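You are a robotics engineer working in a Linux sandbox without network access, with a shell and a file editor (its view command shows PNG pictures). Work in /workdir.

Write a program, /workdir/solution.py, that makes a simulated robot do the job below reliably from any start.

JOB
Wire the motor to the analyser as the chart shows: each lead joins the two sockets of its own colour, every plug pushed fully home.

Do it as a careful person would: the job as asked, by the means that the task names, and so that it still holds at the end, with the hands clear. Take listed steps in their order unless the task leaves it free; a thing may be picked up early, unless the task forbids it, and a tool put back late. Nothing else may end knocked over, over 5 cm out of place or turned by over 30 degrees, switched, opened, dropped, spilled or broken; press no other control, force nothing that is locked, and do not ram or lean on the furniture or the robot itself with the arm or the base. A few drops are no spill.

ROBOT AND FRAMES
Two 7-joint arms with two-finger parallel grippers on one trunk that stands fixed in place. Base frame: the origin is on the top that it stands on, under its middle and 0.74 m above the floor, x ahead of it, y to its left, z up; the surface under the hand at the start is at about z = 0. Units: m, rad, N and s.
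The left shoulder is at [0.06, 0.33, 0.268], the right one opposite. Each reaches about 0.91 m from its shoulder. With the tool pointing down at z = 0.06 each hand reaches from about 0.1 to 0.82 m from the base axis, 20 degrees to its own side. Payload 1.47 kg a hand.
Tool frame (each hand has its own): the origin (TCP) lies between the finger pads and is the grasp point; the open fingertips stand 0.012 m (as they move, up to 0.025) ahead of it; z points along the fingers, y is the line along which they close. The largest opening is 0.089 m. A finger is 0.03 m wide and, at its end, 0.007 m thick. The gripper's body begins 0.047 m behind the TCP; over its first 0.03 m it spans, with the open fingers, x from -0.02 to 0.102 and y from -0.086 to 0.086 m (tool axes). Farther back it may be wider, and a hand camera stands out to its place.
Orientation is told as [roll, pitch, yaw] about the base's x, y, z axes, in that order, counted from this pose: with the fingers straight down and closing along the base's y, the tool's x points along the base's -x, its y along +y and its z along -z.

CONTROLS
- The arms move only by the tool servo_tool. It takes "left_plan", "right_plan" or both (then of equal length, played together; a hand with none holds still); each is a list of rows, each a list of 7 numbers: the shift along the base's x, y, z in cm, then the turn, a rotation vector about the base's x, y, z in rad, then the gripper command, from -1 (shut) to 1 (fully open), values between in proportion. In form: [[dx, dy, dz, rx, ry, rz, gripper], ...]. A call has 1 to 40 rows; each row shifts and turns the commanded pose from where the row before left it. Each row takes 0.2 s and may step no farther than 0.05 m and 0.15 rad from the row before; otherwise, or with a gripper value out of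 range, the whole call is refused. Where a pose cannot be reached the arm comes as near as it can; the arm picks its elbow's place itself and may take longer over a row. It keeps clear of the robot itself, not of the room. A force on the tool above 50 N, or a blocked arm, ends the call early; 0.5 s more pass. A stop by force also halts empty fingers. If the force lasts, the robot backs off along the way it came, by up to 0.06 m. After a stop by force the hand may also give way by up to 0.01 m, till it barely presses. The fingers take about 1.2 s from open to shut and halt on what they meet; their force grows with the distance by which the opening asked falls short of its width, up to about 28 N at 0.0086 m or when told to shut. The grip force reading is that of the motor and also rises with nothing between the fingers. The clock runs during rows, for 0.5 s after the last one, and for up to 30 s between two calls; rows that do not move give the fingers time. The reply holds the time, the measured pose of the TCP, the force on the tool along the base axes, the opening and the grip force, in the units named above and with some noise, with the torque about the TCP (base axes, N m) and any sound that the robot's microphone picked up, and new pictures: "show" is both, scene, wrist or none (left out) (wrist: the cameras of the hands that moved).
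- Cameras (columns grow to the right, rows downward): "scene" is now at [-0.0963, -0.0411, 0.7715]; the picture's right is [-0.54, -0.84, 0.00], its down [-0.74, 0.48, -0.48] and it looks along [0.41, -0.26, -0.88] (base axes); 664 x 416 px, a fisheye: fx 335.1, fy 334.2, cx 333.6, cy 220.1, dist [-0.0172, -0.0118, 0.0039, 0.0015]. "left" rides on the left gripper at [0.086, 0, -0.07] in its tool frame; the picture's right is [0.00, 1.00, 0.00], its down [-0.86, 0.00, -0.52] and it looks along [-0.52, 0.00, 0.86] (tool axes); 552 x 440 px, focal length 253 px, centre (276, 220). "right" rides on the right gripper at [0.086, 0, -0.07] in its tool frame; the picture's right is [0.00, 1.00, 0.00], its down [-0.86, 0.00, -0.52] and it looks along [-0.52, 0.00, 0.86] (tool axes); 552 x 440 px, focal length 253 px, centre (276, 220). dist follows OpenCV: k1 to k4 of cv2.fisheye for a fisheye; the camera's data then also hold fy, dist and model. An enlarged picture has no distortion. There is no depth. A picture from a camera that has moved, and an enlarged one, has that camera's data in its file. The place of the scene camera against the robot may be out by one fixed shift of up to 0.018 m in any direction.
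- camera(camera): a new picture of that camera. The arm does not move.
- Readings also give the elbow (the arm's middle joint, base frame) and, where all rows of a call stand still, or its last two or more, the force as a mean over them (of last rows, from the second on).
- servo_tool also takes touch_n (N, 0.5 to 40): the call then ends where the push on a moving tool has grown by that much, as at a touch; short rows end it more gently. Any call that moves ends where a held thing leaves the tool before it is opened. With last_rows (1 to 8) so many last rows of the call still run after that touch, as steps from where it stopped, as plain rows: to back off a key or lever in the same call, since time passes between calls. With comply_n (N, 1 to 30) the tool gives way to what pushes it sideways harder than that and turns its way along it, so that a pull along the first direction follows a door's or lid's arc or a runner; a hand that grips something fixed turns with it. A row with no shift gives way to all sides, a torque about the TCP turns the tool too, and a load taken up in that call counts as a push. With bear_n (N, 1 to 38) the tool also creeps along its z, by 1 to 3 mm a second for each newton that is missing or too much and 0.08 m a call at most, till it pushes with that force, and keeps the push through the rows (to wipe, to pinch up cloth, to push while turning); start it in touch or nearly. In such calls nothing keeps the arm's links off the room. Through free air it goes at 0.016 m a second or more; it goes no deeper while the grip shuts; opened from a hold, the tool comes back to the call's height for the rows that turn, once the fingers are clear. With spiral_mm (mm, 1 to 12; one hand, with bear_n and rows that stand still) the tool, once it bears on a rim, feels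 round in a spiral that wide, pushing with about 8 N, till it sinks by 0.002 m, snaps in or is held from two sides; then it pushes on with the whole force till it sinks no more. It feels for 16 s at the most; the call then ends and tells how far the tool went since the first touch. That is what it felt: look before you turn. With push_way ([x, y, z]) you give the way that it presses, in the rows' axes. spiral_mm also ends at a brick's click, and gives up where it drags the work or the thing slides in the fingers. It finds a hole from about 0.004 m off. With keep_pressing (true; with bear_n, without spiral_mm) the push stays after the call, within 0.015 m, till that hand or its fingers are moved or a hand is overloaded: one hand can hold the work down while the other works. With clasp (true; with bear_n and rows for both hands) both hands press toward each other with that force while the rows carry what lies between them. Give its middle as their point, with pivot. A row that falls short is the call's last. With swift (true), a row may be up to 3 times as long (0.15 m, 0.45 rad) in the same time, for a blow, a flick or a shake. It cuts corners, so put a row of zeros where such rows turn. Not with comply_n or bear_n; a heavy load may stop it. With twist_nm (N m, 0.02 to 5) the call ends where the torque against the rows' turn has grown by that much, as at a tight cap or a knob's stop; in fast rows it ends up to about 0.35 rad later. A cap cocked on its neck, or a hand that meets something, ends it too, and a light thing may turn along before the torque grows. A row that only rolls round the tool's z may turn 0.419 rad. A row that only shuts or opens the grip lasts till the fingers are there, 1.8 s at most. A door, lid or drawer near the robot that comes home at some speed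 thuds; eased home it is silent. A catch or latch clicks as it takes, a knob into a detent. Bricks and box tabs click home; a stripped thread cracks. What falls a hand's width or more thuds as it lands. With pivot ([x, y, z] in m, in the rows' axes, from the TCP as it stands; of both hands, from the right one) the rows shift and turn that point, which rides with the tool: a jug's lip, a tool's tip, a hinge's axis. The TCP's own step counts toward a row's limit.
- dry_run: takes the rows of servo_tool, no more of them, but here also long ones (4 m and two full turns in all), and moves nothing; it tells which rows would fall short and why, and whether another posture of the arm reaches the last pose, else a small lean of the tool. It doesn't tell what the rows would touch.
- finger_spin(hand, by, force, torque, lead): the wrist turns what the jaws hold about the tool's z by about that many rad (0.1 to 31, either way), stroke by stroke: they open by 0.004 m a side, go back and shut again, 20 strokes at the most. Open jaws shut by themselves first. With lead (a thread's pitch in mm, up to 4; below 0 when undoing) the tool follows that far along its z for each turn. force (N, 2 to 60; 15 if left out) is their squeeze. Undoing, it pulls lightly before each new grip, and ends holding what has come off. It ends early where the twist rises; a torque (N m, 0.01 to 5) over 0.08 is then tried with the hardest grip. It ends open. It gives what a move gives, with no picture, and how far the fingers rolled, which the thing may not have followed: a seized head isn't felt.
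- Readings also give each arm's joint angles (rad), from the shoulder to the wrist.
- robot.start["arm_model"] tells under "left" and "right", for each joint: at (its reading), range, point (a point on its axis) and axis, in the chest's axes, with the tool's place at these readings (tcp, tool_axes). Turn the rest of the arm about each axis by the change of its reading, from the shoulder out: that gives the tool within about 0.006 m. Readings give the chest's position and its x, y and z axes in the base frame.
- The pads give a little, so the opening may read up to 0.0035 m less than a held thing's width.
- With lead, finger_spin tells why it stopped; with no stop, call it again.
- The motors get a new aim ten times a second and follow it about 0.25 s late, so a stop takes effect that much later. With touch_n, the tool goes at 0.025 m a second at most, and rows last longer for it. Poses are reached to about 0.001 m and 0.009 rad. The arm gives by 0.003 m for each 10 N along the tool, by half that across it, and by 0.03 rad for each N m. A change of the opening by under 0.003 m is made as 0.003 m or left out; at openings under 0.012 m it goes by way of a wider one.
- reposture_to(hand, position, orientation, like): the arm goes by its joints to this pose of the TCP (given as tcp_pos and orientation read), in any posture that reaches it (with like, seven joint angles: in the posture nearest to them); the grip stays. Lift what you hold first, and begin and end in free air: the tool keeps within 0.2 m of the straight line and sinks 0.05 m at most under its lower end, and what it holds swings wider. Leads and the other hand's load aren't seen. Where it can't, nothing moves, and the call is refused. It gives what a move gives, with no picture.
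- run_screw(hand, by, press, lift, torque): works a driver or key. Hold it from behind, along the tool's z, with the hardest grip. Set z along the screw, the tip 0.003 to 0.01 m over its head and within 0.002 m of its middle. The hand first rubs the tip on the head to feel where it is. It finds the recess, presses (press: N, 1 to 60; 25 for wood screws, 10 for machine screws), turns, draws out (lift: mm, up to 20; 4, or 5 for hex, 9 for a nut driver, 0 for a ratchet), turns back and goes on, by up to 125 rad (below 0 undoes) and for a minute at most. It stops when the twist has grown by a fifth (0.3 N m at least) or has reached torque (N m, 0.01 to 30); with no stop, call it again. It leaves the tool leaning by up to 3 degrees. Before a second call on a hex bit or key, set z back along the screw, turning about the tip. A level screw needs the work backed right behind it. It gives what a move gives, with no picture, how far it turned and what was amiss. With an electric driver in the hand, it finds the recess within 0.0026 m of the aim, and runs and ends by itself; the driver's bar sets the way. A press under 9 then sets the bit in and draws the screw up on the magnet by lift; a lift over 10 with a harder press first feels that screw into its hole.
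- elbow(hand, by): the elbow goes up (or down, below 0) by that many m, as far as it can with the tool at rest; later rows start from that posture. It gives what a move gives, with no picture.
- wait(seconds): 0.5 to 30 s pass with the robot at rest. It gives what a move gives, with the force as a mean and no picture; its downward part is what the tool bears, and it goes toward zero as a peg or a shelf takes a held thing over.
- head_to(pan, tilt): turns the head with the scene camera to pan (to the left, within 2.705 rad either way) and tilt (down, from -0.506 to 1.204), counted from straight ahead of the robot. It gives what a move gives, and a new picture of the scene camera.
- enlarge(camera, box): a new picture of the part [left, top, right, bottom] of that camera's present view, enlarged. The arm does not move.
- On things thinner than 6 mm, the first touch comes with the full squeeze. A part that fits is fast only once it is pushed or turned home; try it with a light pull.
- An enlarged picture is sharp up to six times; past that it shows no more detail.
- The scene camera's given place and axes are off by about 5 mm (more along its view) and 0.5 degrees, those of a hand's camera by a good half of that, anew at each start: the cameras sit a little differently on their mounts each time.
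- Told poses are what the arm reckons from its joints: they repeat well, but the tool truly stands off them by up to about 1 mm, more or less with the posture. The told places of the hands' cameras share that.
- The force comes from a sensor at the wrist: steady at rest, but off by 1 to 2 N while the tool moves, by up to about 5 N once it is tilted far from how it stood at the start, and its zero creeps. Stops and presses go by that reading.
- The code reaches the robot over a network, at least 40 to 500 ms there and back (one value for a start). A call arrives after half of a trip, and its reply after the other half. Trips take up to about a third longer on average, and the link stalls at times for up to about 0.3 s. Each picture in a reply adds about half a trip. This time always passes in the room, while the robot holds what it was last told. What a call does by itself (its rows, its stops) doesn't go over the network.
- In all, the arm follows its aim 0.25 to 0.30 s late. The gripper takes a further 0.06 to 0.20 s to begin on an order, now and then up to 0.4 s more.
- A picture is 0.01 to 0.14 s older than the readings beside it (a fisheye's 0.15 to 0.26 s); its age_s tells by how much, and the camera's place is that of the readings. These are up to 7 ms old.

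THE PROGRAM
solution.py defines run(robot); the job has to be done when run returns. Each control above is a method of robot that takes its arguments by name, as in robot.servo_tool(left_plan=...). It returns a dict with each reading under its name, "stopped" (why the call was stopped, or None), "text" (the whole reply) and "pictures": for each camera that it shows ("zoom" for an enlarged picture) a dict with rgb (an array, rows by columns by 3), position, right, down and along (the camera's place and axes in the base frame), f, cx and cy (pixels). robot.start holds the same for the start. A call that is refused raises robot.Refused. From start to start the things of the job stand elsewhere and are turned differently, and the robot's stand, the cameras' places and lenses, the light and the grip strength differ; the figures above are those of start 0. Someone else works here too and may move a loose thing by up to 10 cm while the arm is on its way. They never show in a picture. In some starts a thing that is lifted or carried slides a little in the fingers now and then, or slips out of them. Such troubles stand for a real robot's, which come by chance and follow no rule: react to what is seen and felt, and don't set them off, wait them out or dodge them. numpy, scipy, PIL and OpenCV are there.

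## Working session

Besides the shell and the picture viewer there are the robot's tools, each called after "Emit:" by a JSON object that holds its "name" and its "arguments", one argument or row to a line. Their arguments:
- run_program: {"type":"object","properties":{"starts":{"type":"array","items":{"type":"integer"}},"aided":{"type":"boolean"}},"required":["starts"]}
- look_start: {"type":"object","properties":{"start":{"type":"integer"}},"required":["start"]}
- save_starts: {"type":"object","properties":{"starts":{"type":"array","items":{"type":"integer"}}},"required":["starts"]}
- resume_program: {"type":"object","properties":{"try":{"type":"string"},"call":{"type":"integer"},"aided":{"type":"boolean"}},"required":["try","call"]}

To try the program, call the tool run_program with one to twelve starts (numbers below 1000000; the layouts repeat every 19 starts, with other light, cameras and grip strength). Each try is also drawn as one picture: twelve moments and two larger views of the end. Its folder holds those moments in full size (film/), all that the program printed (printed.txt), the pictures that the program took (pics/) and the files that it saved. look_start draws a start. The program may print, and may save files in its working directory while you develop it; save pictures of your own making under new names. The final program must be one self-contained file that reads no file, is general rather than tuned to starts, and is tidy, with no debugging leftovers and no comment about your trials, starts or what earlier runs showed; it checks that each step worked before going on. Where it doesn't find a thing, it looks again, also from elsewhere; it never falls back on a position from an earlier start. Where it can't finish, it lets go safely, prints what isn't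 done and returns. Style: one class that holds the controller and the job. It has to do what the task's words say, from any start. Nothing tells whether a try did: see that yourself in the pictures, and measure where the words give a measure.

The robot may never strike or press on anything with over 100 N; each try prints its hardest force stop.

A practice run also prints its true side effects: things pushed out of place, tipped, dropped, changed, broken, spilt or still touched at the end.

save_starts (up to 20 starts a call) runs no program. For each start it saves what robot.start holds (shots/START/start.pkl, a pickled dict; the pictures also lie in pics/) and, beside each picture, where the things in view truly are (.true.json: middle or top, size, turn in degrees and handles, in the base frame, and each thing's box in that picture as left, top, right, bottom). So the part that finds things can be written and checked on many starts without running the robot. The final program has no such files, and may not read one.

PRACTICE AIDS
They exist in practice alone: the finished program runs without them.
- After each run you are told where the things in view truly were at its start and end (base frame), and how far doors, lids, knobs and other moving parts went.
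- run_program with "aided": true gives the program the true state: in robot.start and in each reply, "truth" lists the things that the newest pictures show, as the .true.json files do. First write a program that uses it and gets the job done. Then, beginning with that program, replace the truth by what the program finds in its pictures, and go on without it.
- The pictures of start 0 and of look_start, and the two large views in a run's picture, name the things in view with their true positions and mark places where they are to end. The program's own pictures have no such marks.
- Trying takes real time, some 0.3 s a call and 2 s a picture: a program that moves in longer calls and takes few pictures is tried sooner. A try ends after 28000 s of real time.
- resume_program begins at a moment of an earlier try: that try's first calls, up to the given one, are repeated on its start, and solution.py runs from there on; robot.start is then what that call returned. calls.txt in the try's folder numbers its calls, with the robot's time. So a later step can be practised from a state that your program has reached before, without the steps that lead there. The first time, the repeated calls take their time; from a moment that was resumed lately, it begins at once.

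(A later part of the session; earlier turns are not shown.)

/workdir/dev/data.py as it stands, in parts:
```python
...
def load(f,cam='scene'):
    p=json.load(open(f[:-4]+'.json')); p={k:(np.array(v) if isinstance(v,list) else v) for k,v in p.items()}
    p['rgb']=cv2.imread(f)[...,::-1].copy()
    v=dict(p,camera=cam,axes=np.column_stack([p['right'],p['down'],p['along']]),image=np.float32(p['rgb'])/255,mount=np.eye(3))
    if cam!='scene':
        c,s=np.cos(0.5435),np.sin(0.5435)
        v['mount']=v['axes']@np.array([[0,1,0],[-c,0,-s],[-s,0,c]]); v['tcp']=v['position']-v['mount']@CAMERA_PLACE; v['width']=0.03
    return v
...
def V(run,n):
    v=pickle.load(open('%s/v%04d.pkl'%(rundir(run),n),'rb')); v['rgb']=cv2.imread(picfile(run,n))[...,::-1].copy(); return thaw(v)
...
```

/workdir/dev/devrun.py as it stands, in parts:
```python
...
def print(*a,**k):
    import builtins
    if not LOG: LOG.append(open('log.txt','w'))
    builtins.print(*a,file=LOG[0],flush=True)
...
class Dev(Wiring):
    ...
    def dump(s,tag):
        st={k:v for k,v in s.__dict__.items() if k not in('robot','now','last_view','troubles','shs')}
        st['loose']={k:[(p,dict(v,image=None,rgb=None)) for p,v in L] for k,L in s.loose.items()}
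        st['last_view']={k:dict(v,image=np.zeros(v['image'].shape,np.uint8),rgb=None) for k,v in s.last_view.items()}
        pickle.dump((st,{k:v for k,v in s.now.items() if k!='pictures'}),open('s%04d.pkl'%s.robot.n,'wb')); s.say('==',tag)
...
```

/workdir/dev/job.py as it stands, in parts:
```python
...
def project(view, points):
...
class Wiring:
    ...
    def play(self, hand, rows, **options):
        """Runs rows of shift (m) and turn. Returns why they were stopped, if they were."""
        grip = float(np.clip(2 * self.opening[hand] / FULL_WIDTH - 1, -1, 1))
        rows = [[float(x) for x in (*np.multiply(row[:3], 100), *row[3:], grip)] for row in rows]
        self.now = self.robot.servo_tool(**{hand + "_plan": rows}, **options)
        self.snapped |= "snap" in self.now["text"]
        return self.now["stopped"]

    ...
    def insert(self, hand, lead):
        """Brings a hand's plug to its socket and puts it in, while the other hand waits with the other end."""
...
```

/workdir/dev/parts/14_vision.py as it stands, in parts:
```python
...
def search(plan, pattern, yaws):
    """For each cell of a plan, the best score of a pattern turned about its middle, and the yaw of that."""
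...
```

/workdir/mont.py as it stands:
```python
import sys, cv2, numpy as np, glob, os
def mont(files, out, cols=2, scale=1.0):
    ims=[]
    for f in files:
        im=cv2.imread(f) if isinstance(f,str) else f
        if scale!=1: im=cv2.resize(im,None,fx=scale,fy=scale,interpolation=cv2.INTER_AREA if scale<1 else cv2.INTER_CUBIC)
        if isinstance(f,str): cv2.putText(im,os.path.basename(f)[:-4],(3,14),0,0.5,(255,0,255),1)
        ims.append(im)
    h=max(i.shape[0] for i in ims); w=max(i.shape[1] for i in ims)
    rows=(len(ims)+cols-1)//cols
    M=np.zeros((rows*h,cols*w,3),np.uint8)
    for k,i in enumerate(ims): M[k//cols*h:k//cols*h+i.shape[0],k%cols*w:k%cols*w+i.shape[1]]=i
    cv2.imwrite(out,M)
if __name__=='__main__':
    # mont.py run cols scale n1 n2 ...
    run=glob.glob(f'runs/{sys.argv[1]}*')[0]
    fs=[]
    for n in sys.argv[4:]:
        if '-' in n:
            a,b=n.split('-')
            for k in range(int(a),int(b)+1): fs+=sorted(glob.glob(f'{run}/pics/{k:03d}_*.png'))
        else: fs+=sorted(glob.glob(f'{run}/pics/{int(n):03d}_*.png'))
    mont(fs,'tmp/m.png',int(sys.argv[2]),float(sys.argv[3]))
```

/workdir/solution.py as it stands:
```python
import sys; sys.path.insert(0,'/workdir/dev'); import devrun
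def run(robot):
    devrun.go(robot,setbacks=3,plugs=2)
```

```bash
cd /workdir; cp dev/final_b.py solution.py; grep -v "press" runs/074_start1044/log.txt | cut -c1-200; python3 mont.py 073_start1050 3 0.72 940 948 967 997 1001 1186 1214 1218 1407 1436 1440
```

```text
#11 t21 cal left [-0.0023  0.0015 -0.0021  0.0055  0.0027 -0.0004] [0.2776 0.0288 0.    ] [0.61 0.37 0.59]
#16 t31 cal right [-0.0001  0.0053  0.0011  0.0034 -0.003  -0.0015] [0.2796 0.0313 0.    ] [0.74 0.47]
#20 t34 == 
#22 t34 stock bla2 yel2c blu2 ora2 1.1s
#23 t37 == black
#27 t45 spot [0.2582 -0.2503 0.0072] h-168 t-3.1 r0 [0.87 0.84] | err [1.4 0.2 0.5] true yaw191 tilt0
#33 t64 PICKED black [3.14 0.   0.03] [('right', 0.0166)]
#34 t65 == black
#48 t105 hanging [12. 20. -9.] tilt6 to-63 x76 [0.4  0.5  0.55] | err [-0.7 -0.6 -0.6] true yaw74 tilt85
#54 t117 close [ 0. -0.  0.] [0.66] flat0.00 | err [-0.7 -0.6 -0.6] true yaw74 tilt85
#58 t121 CAUGHT left w0.0170 [-10.8 0.0 30.7] b35.0 | err [-0.6 -1.1 -0.3] true yaw75 tilt88
#59 t123 == black
#73 t156 HANDED right
#74 t157 == black
#85 t177 hanging [ 5.  2. -2.] tilt13 to113 x92 [0.6  0.56 0.57] | err [ 1.2  1.5 -0.7] true yaw-90 tilt78
#91 t188 close [ 0.  0. -0.] [0.61] flat0.00 | err [ 1.2  1.5 -0.7] true yaw-90 tilt78
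#95 t193 CAUGHT right w0.0170 [-10.6 0.0 30.8] b34.8 | err [-0.1  1.4 -0.5] true yaw-74 tilt90
#96 t195 == black
#113 t240 look [-11.3 0.8 29.4] b37.9  err [-0.6 -0.  -0.8] true yaw-7 tilt89 z16.8 way [30.4 -1.4] blind [-0.8  1.2] [0.39 0.48 0.88 0.92 0.76]
#120 t253 peck [ 0.5 -0.9 -2.2]
#121 t253 look [-13.3 0.8 27.6] b48.4  err [ 0.2  0.  -1. ] true yaw-7 tilt87 z-0.2 way [3.9 0.7] blind [4.8 1.9] [0.3  0.33 0.84 0.96 0.66]
#129 t267 peck [ 0.2  0.  -0.7]
#134 t276 peck [ 0.7  0.  -2.7]
#135 t276 look [-12.7 1.2 28.1] b43.8  err [-0.7 -1.2 -0.1] true yaw-7 tilt77 z-0.5 way [9.6 0.2] blind [13.3  1.5] [0.32 0.45 0.83 0.69 0.23]
#144 t290 peck [-0.2  0.3  0.4]
#154 t305 peck [ 0.2  0.6 -1.9]
#155 t305 look [-11.6 1.0 29.5] b38.3  err [-0.6 -0.1  0.1] true yaw-7 tilt82 z-0.3 way [13.6 -1.1] blind [14.6  0.4] [0.27 0.34 0.88 0.8  0.59]
#167 t323 peck [ 1.2 -0.2 -2.8]
   #181 ['heard: snap']
#197 t363 IN ('black', 'analyser') | err [-0.   1.   0.5] true yaw-7 tilt88
#203 t382 == black
#214 t418 look [-11.3 2.5 32.0] b37.1  err [-2.  -1.6  1.1] true yaw-7 tilt75 z13.6 way [21.3 -0.2] blind [-1.4  2.6] [0.34 0.55 0.8  0.89 0.73]
#221 t431 peck [-0.6  0.3 -1.4]
#222 t431 look [-12.9 2.8 30.8] b43.9  err [-1.2 -2.   1.5] true yaw-8 tilt77 z1.2 way [ 8.7 -0.2] blind [9.1 3.7] [0.31 0.52 0.79 0.75 0.67]
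#231 t445 peck [0.2 0.4 0.1]
#237 t456 peck [ 0.2  0.1 -1.5]
#238 t456 look [-14.4 2.5 29.9] b50.0  err [-1.1 -1.9  0.4] true yaw-8 tilt84 z1.0 way [ 8.5 -0.2] blind [8.2 3.6] [0.37 0.47 0.81 0.87 0.55]
#246 t469 peck [-1.4  0.1 -3.2]
   #259 ['heard: snap']
#276 t511 IN ('black', 'motor') | err [0.8 1.  0.5] true yaw-8 tilt90
#285 t535 GAPS left bla 0.0(0.22)
#289 t543 GAPS right bla 0.0(0.20)
#290 t544 == 
#292 t544 stock bla0 yel2c blu2 ora2 1.0s
#294 t544 end 2 {'black': 0, 'yellow': 0, 'blue': 0, 'orange': 0}
```

View /workdir/tmp/m.png

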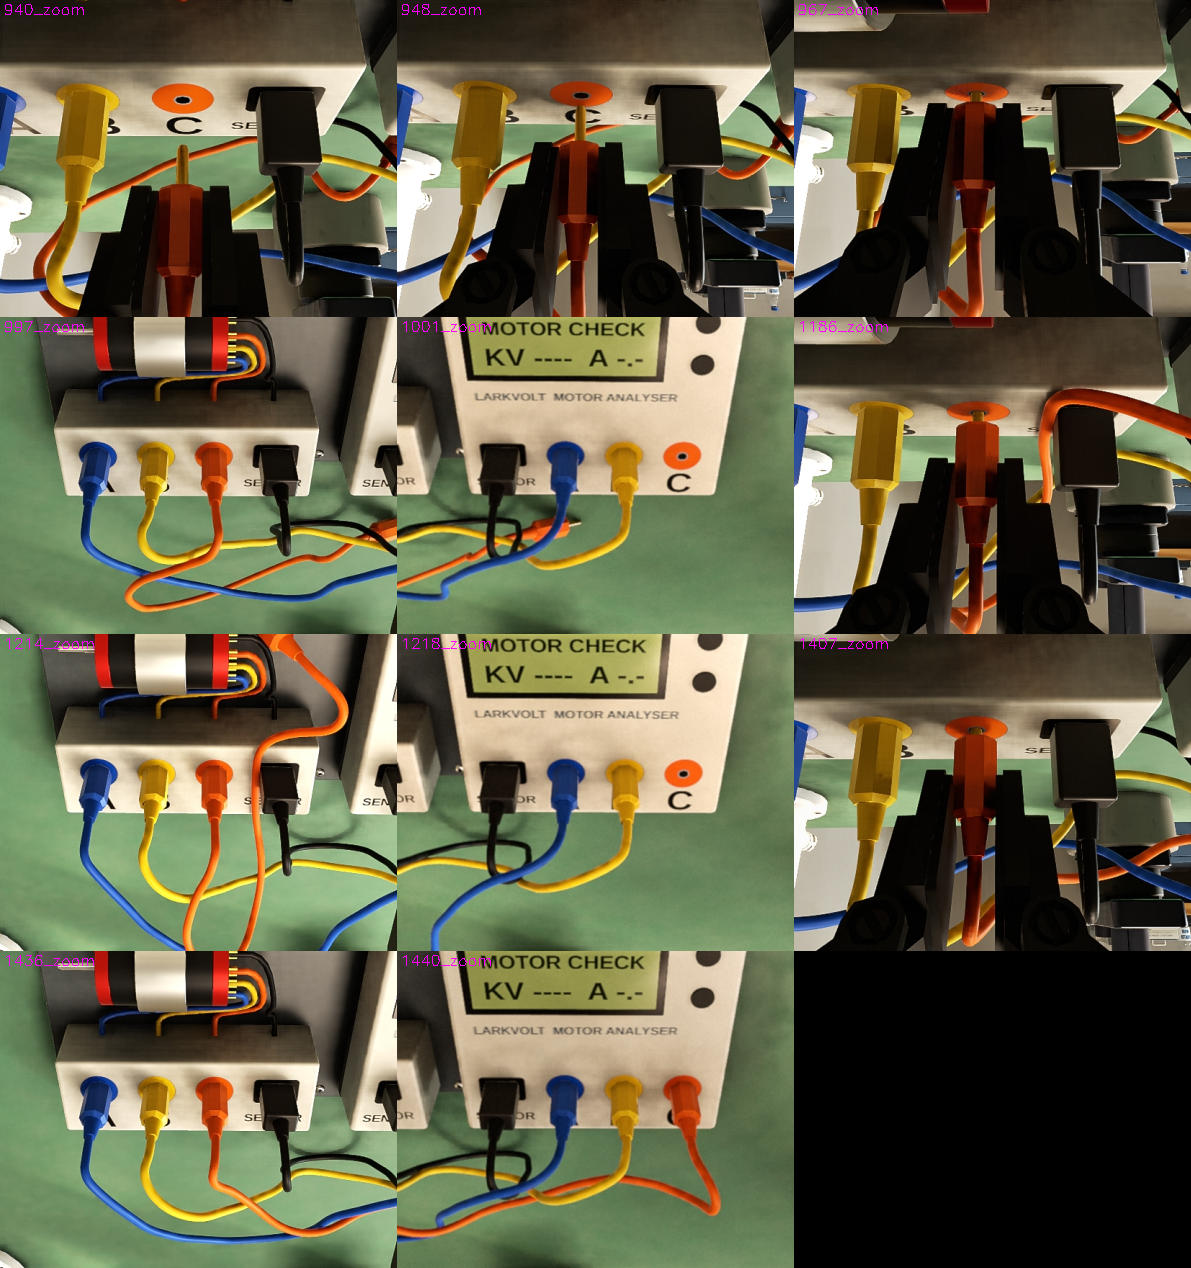

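```bash
cd /workdir; python3 mont.py 073_start1050 4 0.55 805 827 835 858 883 905 940 1003 1032 1054 1078 1096 1144 1220 1221 1267 1288 1309 1327 1362; awk '$1>=760 && $1<=815' runs/073_start1050/calls.txt | tr '\n' ';' | sed 's/servo_tool/sv/g; s/ s / /g'; grep -n enlarge runs/073_start1050/calls.txt | awk '{printf "%s ",$1}' | tr -d '\n' | sed 's/[0-9]*://g'
```

```text
760 1445.8 sv;761 1450.2 sv;762 1455.0 sv;763 1460.2 sv;764 1463.0 sv;765 1463.8 sv;766 1464.0 enlarge;767 1467.5 sv;768 1468.5 sv;769 1469.4 sv;770 1470.5 sv;771 1473.3 sv;772 1474.6 sv;773 1475.8 sv;774 1475.9 enlarge;775 1477.7 sv;776 1478.6 sv;777 1479.4 sv;778 1480.3 sv;779 1481.3 sv;780 1483.9 sv;781 1485.1 sv;782 1486.4 sv;783 1487.6 sv;784 1488.9 sv;785 1490.1 sv;786 1491.3 sv;787 1492.6 sv;788 1493.9 sv;789 1495.7 sv;790 1496.6 sv;791 1497.4 sv;792 1498.2 sv;793 1499.3 sv;794 1502.2 sv;795 1503.4 sv;796 1504.6 sv;797 1504.8 enlarge;798 1506.6 sv;799 1507.4 sv;800 1508.3 sv;801 1509.1 sv;802 1510.2 sv;803 1512.8 sv;804 1514.0 sv;805 1515.3 sv;806 1516.5 sv;807 1517.8 sv;808 1519.0 sv;809 1520.2 sv;810 1521.5 sv;811 1522.8 sv;812 1524.0 sv;813 1526.1 sv;814 1526.9 sv;815 1527.8 sv;6 8 11 13 16 17 18 19 22 36 38 41 46 68 70 73 78 99 111 130 167 177 196 224 228 230 231 234 249 251 254 263 265 268 273 297 299 302 309 311 314 319 340 351 368 403 410 427 454 458 460 461 464 479 481 484 489 511 513 516 521 543 550 573 606 617 633 676 680 682 683 686 702 704 707 712 735 737 740 745 766 774 797 821 843 877 885 904 933 937 939 940 957 959 962 967 989 1012 1030 1077 1099 1119 1146 1150 1152 1153 1170 1172 1175 1179 1181 1184 1188 1190 1193 1198 1219 1239 1257 1292 1316 1336 1365 1369 1371 1372 
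```

View /workdir/tmp/m.png

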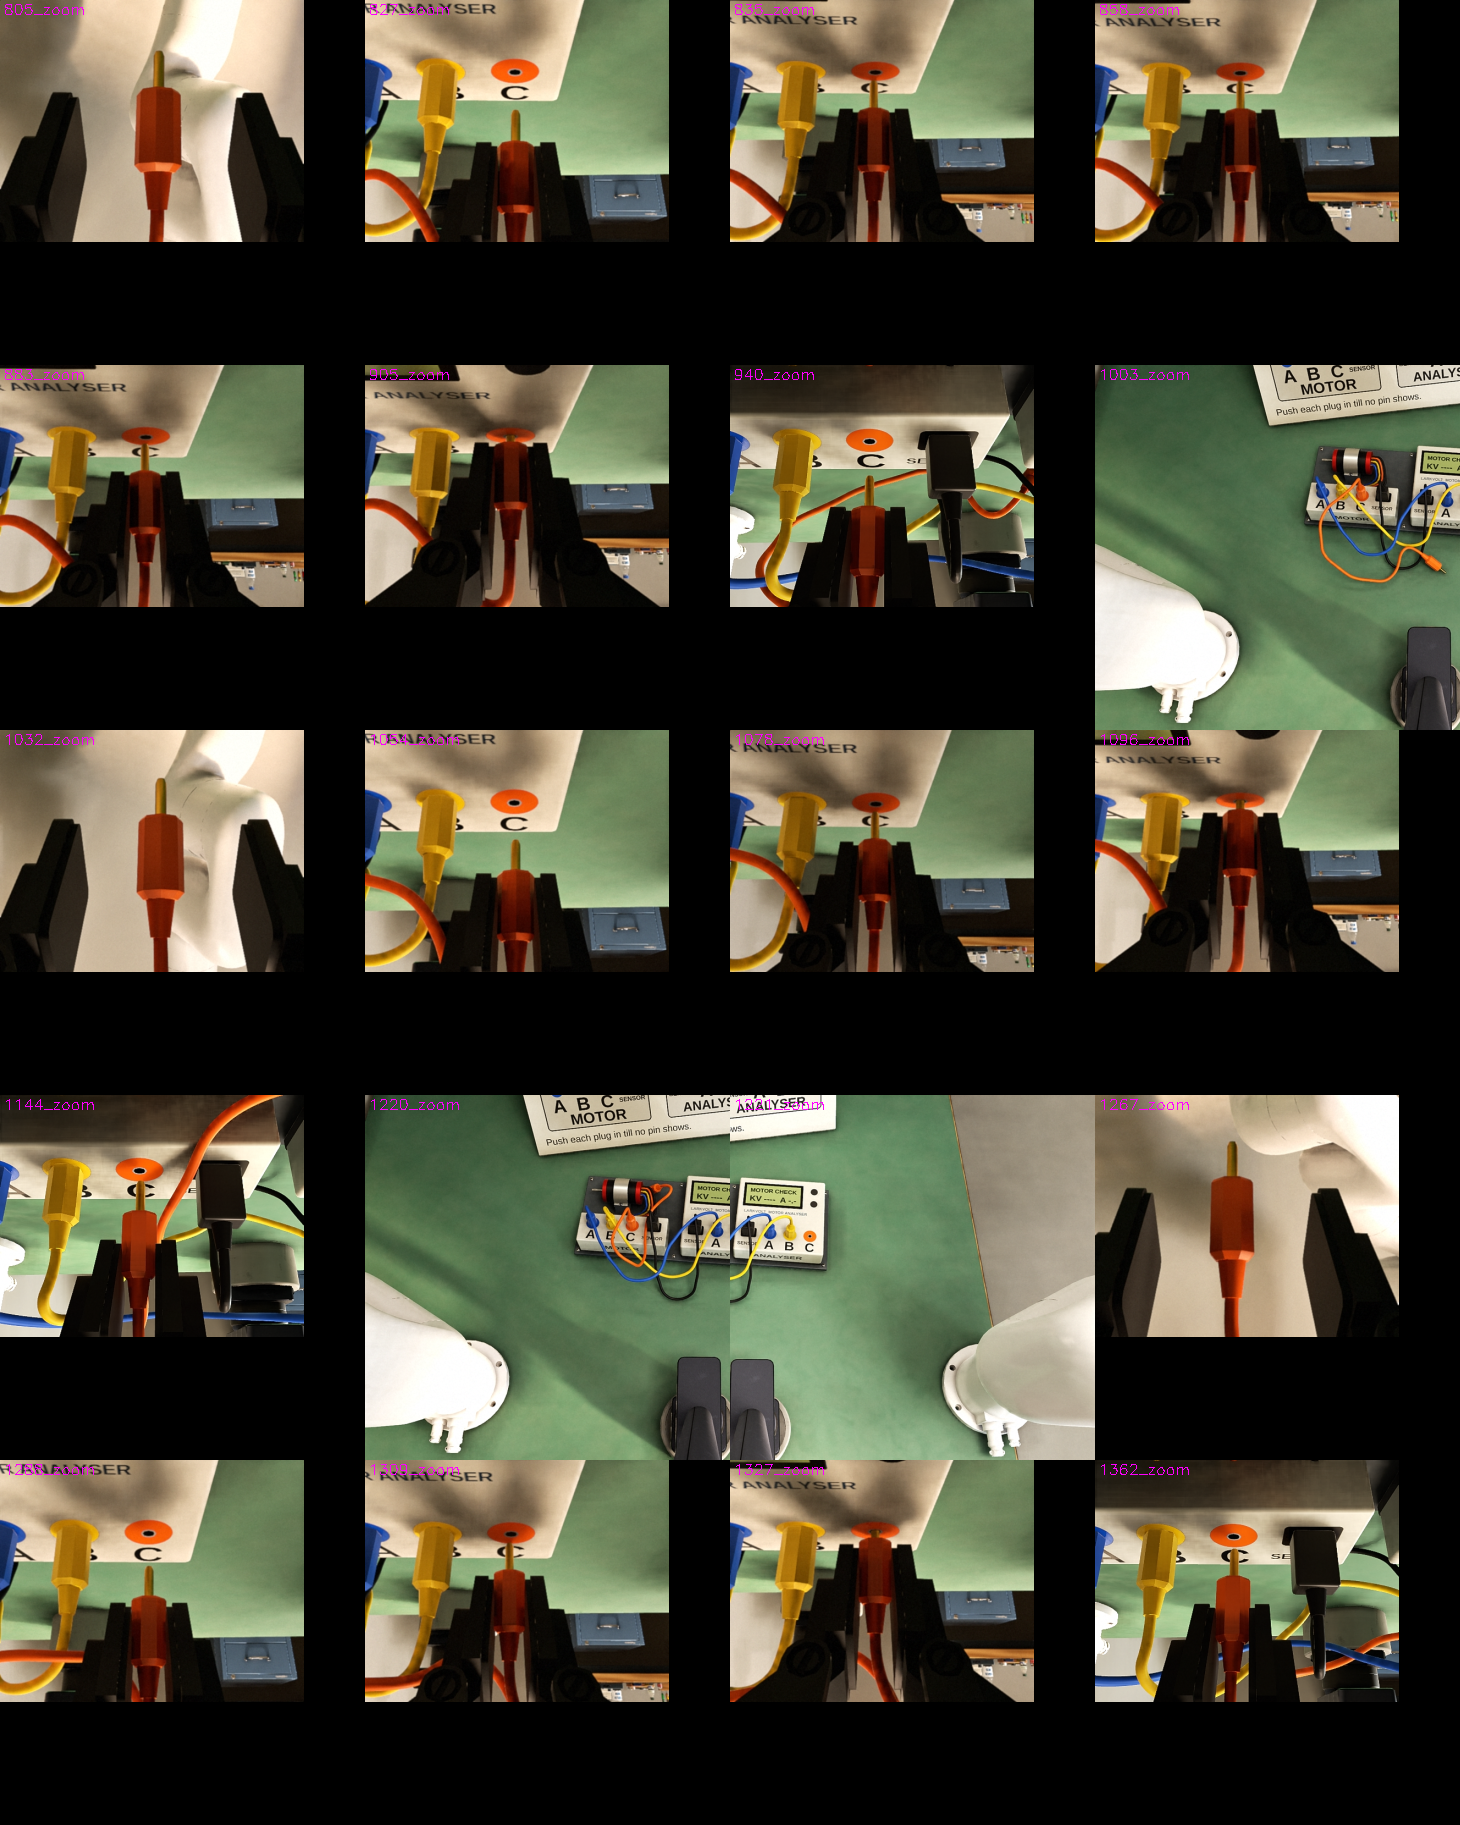

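```bash
cd /workdir; sed -n 110,226p dev/parts/14_vision.py; cat > tmp/ds.py <<'E'
import sys,re; sys.path.insert(0,'/workdir/dev')
from data import *
out=[]
for d in sorted(glob.glob('runs/06[0-9]*')+glob.glob('runs/07*')):
    if not os.path.exists(d+'/log.txt'): continue
    lead=None; seq=[]
    for l in open(d+'/log.txt'):
        a=l.split()
        if len(a)>2 and a[2]=='==': lead=(a[3:] or [None])[0]; seq=[]
        if len(a)>2 and a[2]=='look' and lead=='black':
            n=int(a[0][1:]); m=re.search(r'b(-?[\d.]+) .*tilt(\d+)',l)
            if not m: continue
            try: v=V(d[5:],n)
            except Exception as e: continue
            R=v['mount']; phi=np.degrees(np.arctan2(-R[2,0],-R[2,2]))
            T=[t for t in v['truth'] if t['name'].startswith('sensor plug')]
            t=min(T,key=lambda t:np.linalg.norm(v['tcp']-t['centre']))
            if not seq: out.append(seq)
            v.pop('image'); seq.append(dict(run=d[5:],n=n,b=float(m[1]),phi=phi,tilt=t['tilt'],centre=(np.array(t['centre'])-v['tcp'])@R,view=v))
pickle.dump(out,open('tmp/black.pkl','wb'))
print(len(out))
for s in out:
    e=[min(abs(x['b']-x['phi']-k*x['tilt']) for k in (1,-1)) for x in s]
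    if max(e)>5 or len(s)>2: print(s[0]['run'],s[0]['n'],s[0]['view']['camera'],' '.join('%.0f/%.0f±%.0f'%(x['b'],x['phi'],x['tilt']) for x in s))
E
python3 tmp/ds.py
```

```text
        clear = np.ones(len(at), bool)
        for _, other, _, outward in hulls[:k] + hulls[k + 1:]:
            clear &= (spots @ outward.T - (other * outward).sum(1)).max(1) > 0.0004 / pixel
        points = corners[after] + back * (corners[side] - corners[after])
        found.append((points[clear], normal[side][clear], np.full(clear.sum(), k)))
    return [np.concatenate(column) for column in zip(*found)]


def is_edge(inner, outer, name):
    """How well the colours on both sides fit the edge of a paint. A socket's ring may be pale with glare."""
    if name == "ring":
        tint = np.linalg.norm(unit(inner + 0.05) - unit(outer + 0.05), axis=-1)
        return ramp(tint, 0.03, 0.09) * (1 - paint(outer, "vivid"))
    darker = ramp(outer.sum(-1) / (inner.sum(-1) + 0.03), 1.2, 1.8)
    if name == "hole":
        return darker
    differs = 1 - (0.6 if name in ("gold", "silver") else 0.95) * paint(outer, name)
    return paint(inner, name) * np.maximum(differs, darker * (name == "black"))


def edges(view, parts, pose, reach):
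    """Looks across a thing's outline for its true edge. Gives points, normals, the edge's pixels and its strength."""
    points, normals, part = outline(view, parts, pose)
    placed = points @ pose[1].T + pose[0]
    uv = project(view, placed)
    seen = ((uv > 3) & (uv < np.array(view["image"].shape[1::-1]) - 3)).all(1)
    points, normals, part, uv = points[seen], normals[seen], part[seen], uv[seen]
    if not seen.any():
        return points, normals, uv, np.zeros(0), 1.0
    pixel = np.linalg.norm(placed[seen] - view["position"], axis=1).mean() / view["f"]
    step = max(reach / pixel / 10, 0.5)
    span, half = max(int(reach / pixel / step), 3), int(np.clip(np.ceil(1.5 / step), 2, 3))
    across = np.arange(-span - half, span + half + 1) * step
    grid = (uv[:, None, None] - 0.5 + across[:, None, None] * normals[:, None, None]
            + max(step, 0.7) * np.array([[-1], [0], [1]]) * (normals[:, ::-1] * (1, -1))[:, None, None])
    profile = cv2.remap(view["image"], grid.astype(np.float32).reshape(len(uv), -1, 2), None, cv2.INTER_LINEAR,
                        borderMode=cv2.BORDER_REPLICATE).reshape(len(uv), -1, 3, 3).mean(2)
    window = np.lib.stride_tricks.sliding_window_view(profile, half, axis=1).mean(-1)
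    inner, outer = window[:, :-half - 1], window[:, half + 1:]
    change = np.linalg.norm(inner - outer, axis=-1) / np.clip((inner + outer).mean(-1) + 0.2, 0, 1)
    gate = np.zeros_like(change)
    for name in {name for _, name in parts}:
        mine = np.isin(part, [k for k, (_, other) in enumerate(parts) if other == name])
        if mine.any():
            gate[mine] = is_edge(inner[mine], outer[mine], name)
    near = cv2.dilate(gate, np.ones((1, 3)))
    peak = change >= cv2.dilate(change, np.ones((1, 3)))
    strength = near * peak * ramp(change, 0.02, 0.2)
    rows = np.arange(len(uv))
    best = (strength * np.exp(-0.5 * np.linspace(-1, 1, 2 * span + 1) ** 2))[:, 1:-1].argmax(1) + 1
    before, top, after = (change[rows, best + k] for k in (-1, 0, 1))
    offset = best - span + np.clip(0.5 * (before - after) / np.minimum(before - 2 * top + after, -1e-6), -0.5, 0.5)
    return points, normals, uv + step * offset[:, None] * normals, strength[rows, best], pixel


def fit(arrange, spread, reaches=NEAR):
    """Moves models onto the edges in pictures.

    arrange(x) lists (view, parts, pose) for the parameters x, which are near zero within `spread`.
    Gives x and, for each entry of the list, the share of its outline that was found in place.
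    """
    spread = np.asarray(spread, float)
    x = np.zeros(len(spread))
    for reach in reaches:
        matches = [edges(*entry, reach) for entry in arrange(x)]

        def misses(x):
            return np.concatenate([
                ((project(view, points @ R.T + p) - found) * normals).sum(1) * pixel
                for (view, _, (p, R)), (points, normals, found, _, pixel) in zip(arrange(x), matches)])

        miss = misses(x)
        slope = np.column_stack([(misses(x + 1e-3 * nudge) - miss) / 1e-3 for nudge in np.diag(spread)])
        strength = np.concatenate([m[3] for m in matches])
        noise = np.concatenate([np.full(len(m[3]), 0.00015 + 0.3 * m[4]) for m in matches])
        change = np.zeros(len(x))
        scale = np.maximum(0.25 * reach, noise)
        for _ in range(8):
            weight = 0.15 * strength / (scale * noise) / (1 + ((miss + slope @ change) / scale) ** 2)
            change = -np.linalg.solve(slope.T * weight @ slope + np.eye(len(x)), slope.T @ (weight * miss) + x / spread)
        x = x + change * spread
    good = strength * np.exp(-0.5 * ((miss + slope @ change) / (1.3 * noise)) ** 2)
    shares = np.split(good, np.cumsum([len(m[3]) for m in matches])[:-1])
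    return x, [share.sum() / max(len(share), 40) for share in shares]


def nudged(pose, x):
    """A pose shifted by x[:3] and turned by x[3:6], both along its own axes."""
    return pose[0] + pose[1] @ x[:3], pose[1] @ turned(x[3:6])


def stencil(res, *patches):
    """A pattern from patches (x from, x to, y from, y to, value); later ones cover earlier ones."""
    reach = np.abs(np.array(patches)[:, :4]).reshape(-1, 2, 2).max((0, 2))
    x, y = np.meshgrid(*(np.arange(-n, n + 1) * res for n in np.ceil(reach / res)), indexing="ij")
    pattern = np.zeros(x.shape, np.float32)
    for x0, x1, y0, y1, value in patches:
        pattern[(x >= x0) & (x <= x1) & (y >= y0) & (y <= y1)] = value
    return np.where(pattern > 0, pattern / pattern[pattern > 0].sum(), pattern / -pattern[pattern < 0].sum())


def level_grid(middle, half, res):
    x, y = np.meshgrid(*(np.arange(-h, h, res) for h in half), indexing="ij")
    return np.stack([x, y, 0 * x], -1) + middle


def search(plan, pattern, yaws):
    """For each cell of a plan, the best score of a pattern turned about its middle, and the yaw of that."""
    size = int(np.hypot(*pattern.shape)) // 2 * 2 + 1
    scores = []
    for yaw in yaws:
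        warp = cv2.getRotationMatrix2D((np.array(pattern.shape[::-1]) - 1) / 2, np.degrees(yaw), 1)
        warp[:, 2] += (size - np.array(pattern.shape[::-1])) / 2
        kernel = cv2.warpAffine(pattern, warp, (size, size))
        scores.append(cv2.filter2D(plan.astype(np.float32), -1, kernel, borderType=cv2.BORDER_CONSTANT))
    return np.max(scores, 0), np.asarray(yaws)[np.argmax(scores, 0)]

123
060_start102 165 right 40/35±3 40/40±1 43/40±1
060_start109 113 right 33/35±6 33/33±8 32/33±8 39/32±9 43/39±2 39/43±2
064_start116 130 right 36/35±1 41/35±0 37/41±5
064_start163 318 left 39/35±1 42/39±3 37/28±7 36/37±2
066_start180 168 left 40/34±3 48/40±3 50/47±10 43/50±13
066_start187 116 left 35/35±0 43/35±0 38/43±8
069_start1019 1356 left 36/35±0 48/37±2 47/48±13 44/47±12 47/45±10 42/47±12 37/42±7 47/37±3 46/47±13 39/46±12
069_start1029 113 right 34/35±0 30/34±1 37/30±5 38/37±2 37/37±2 39/37±2 39/38±3 40/39±4 40/39±4
069_start1029 311 left 42/35±2 41/42±5
072_start225 111 right 40/35±1 37/39±3 38/36±0
074_start1044 113 right 38/35±1 48/38±3 44/48±13 38/43±8
074_start1044 214 left 37/35±15 44/37±13 50/44±6
```

```bash
cd /workdir; cat > tmp/c.py <<'E'
import sys,re; sys.path.insert(0,'/workdir/dev')
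from data import *
D=pickle.load(open('tmp/black.pkl','rb'))
pick={('074_start1044',113):[0,1,2],('074_start1044',214):[0,1,2],('069_start1019',1356):[0,1,2],('066_start180',168):[0,1],('066_start187',116):[1],('060_start109',113):[0,1],('069_start1029',113):[1],('069_start1029',311):[0],('064_start116',130):[1],('072_start225',111):[0]}
ims=[]
for s in D:
    for k in pick.get((s[0]['run'],s[0]['n']),[]):
        x=s[k]; v=x['view']; c=project(v,v['tcp']+v['mount']@(x['centre']))
        im=cv2.getRectSubPix(v['rgb'][...,::-1].copy(),(150,280),(float(c[0]),float(c[1])))
        im=np.uint8(255*(im/255)**0.6); im=cv2.resize(im,None,fx=1.6,fy=1.6,interpolation=cv2.INTER_CUBIC)
        cv2.putText(im,'%s %.0f/%.0f~%.0f'%(x['run'][9:],x['b'],x['phi'],x['tilt']),(2,14),0,0.5,(0,0,255),1); ims.append(im)
mont(ims,'tmp/m.png',6)
E
python3 tmp/c.py
```

```text
(no output)
```

View /workdir/tmp/m.png

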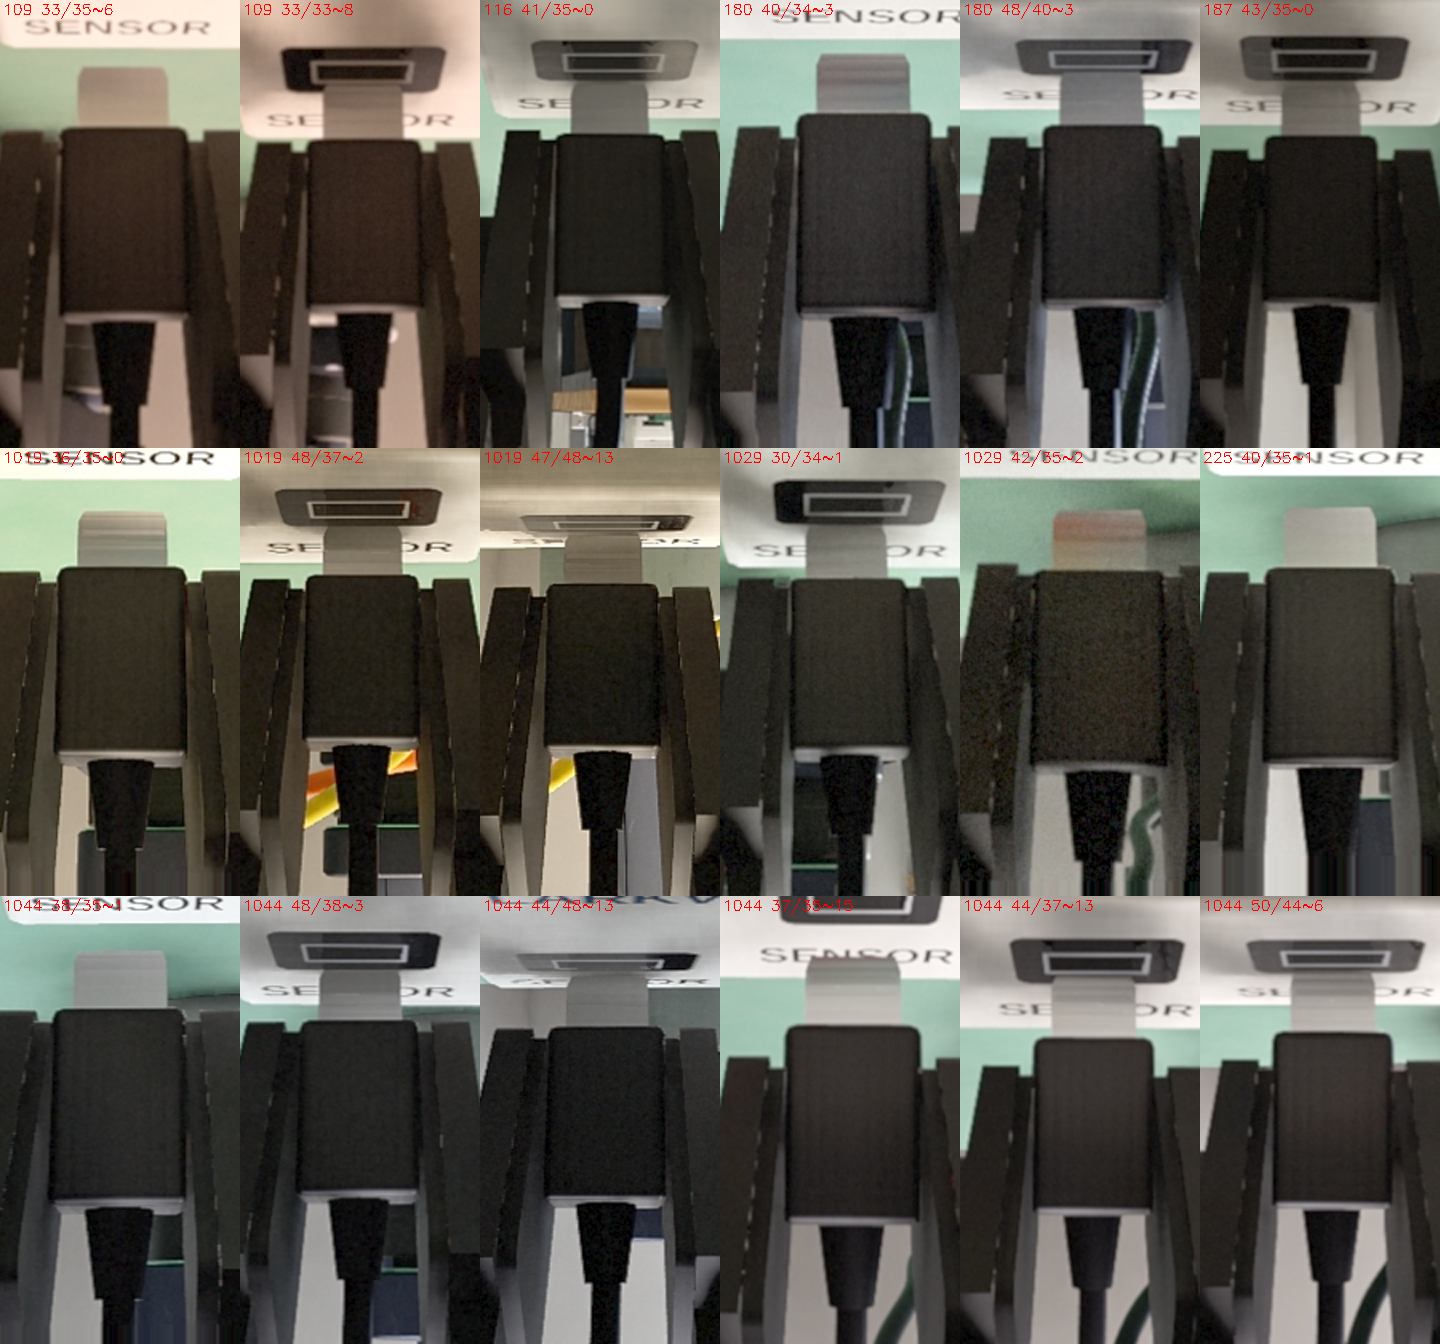

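```bash
cd /workdir; cmp solution.py dev/final_b.py && echo same; cmp dev/job.py dev/final_b.py && echo same2; wc -l solution.py; ls; ls runs 2>/dev/null | tail -5
```

```text
same
same2
1966 solution.py
__pycache__
build.sh
ca.py
cords.py
creep.py
depth.py
depth2.py
dev
e1.py
endpics.py
fk.sh
fl.py
gaps.py
hist.py
homes.py
insp.py
insp2.py
jt.py
l.sh
last.sh
lg.sh
mon.sh
mont.py
ov.py
pics
reach.py
rigs.py
runs
sc.py
shots
show.py
slides.py
slides2.py
snaps.py
solution.py
st1.py
start0
t1.py
t2.py
tmp
tw.py
tw2.py
073_start1049
073_start1050
073_start1051
073_start1052
074_start1044
```

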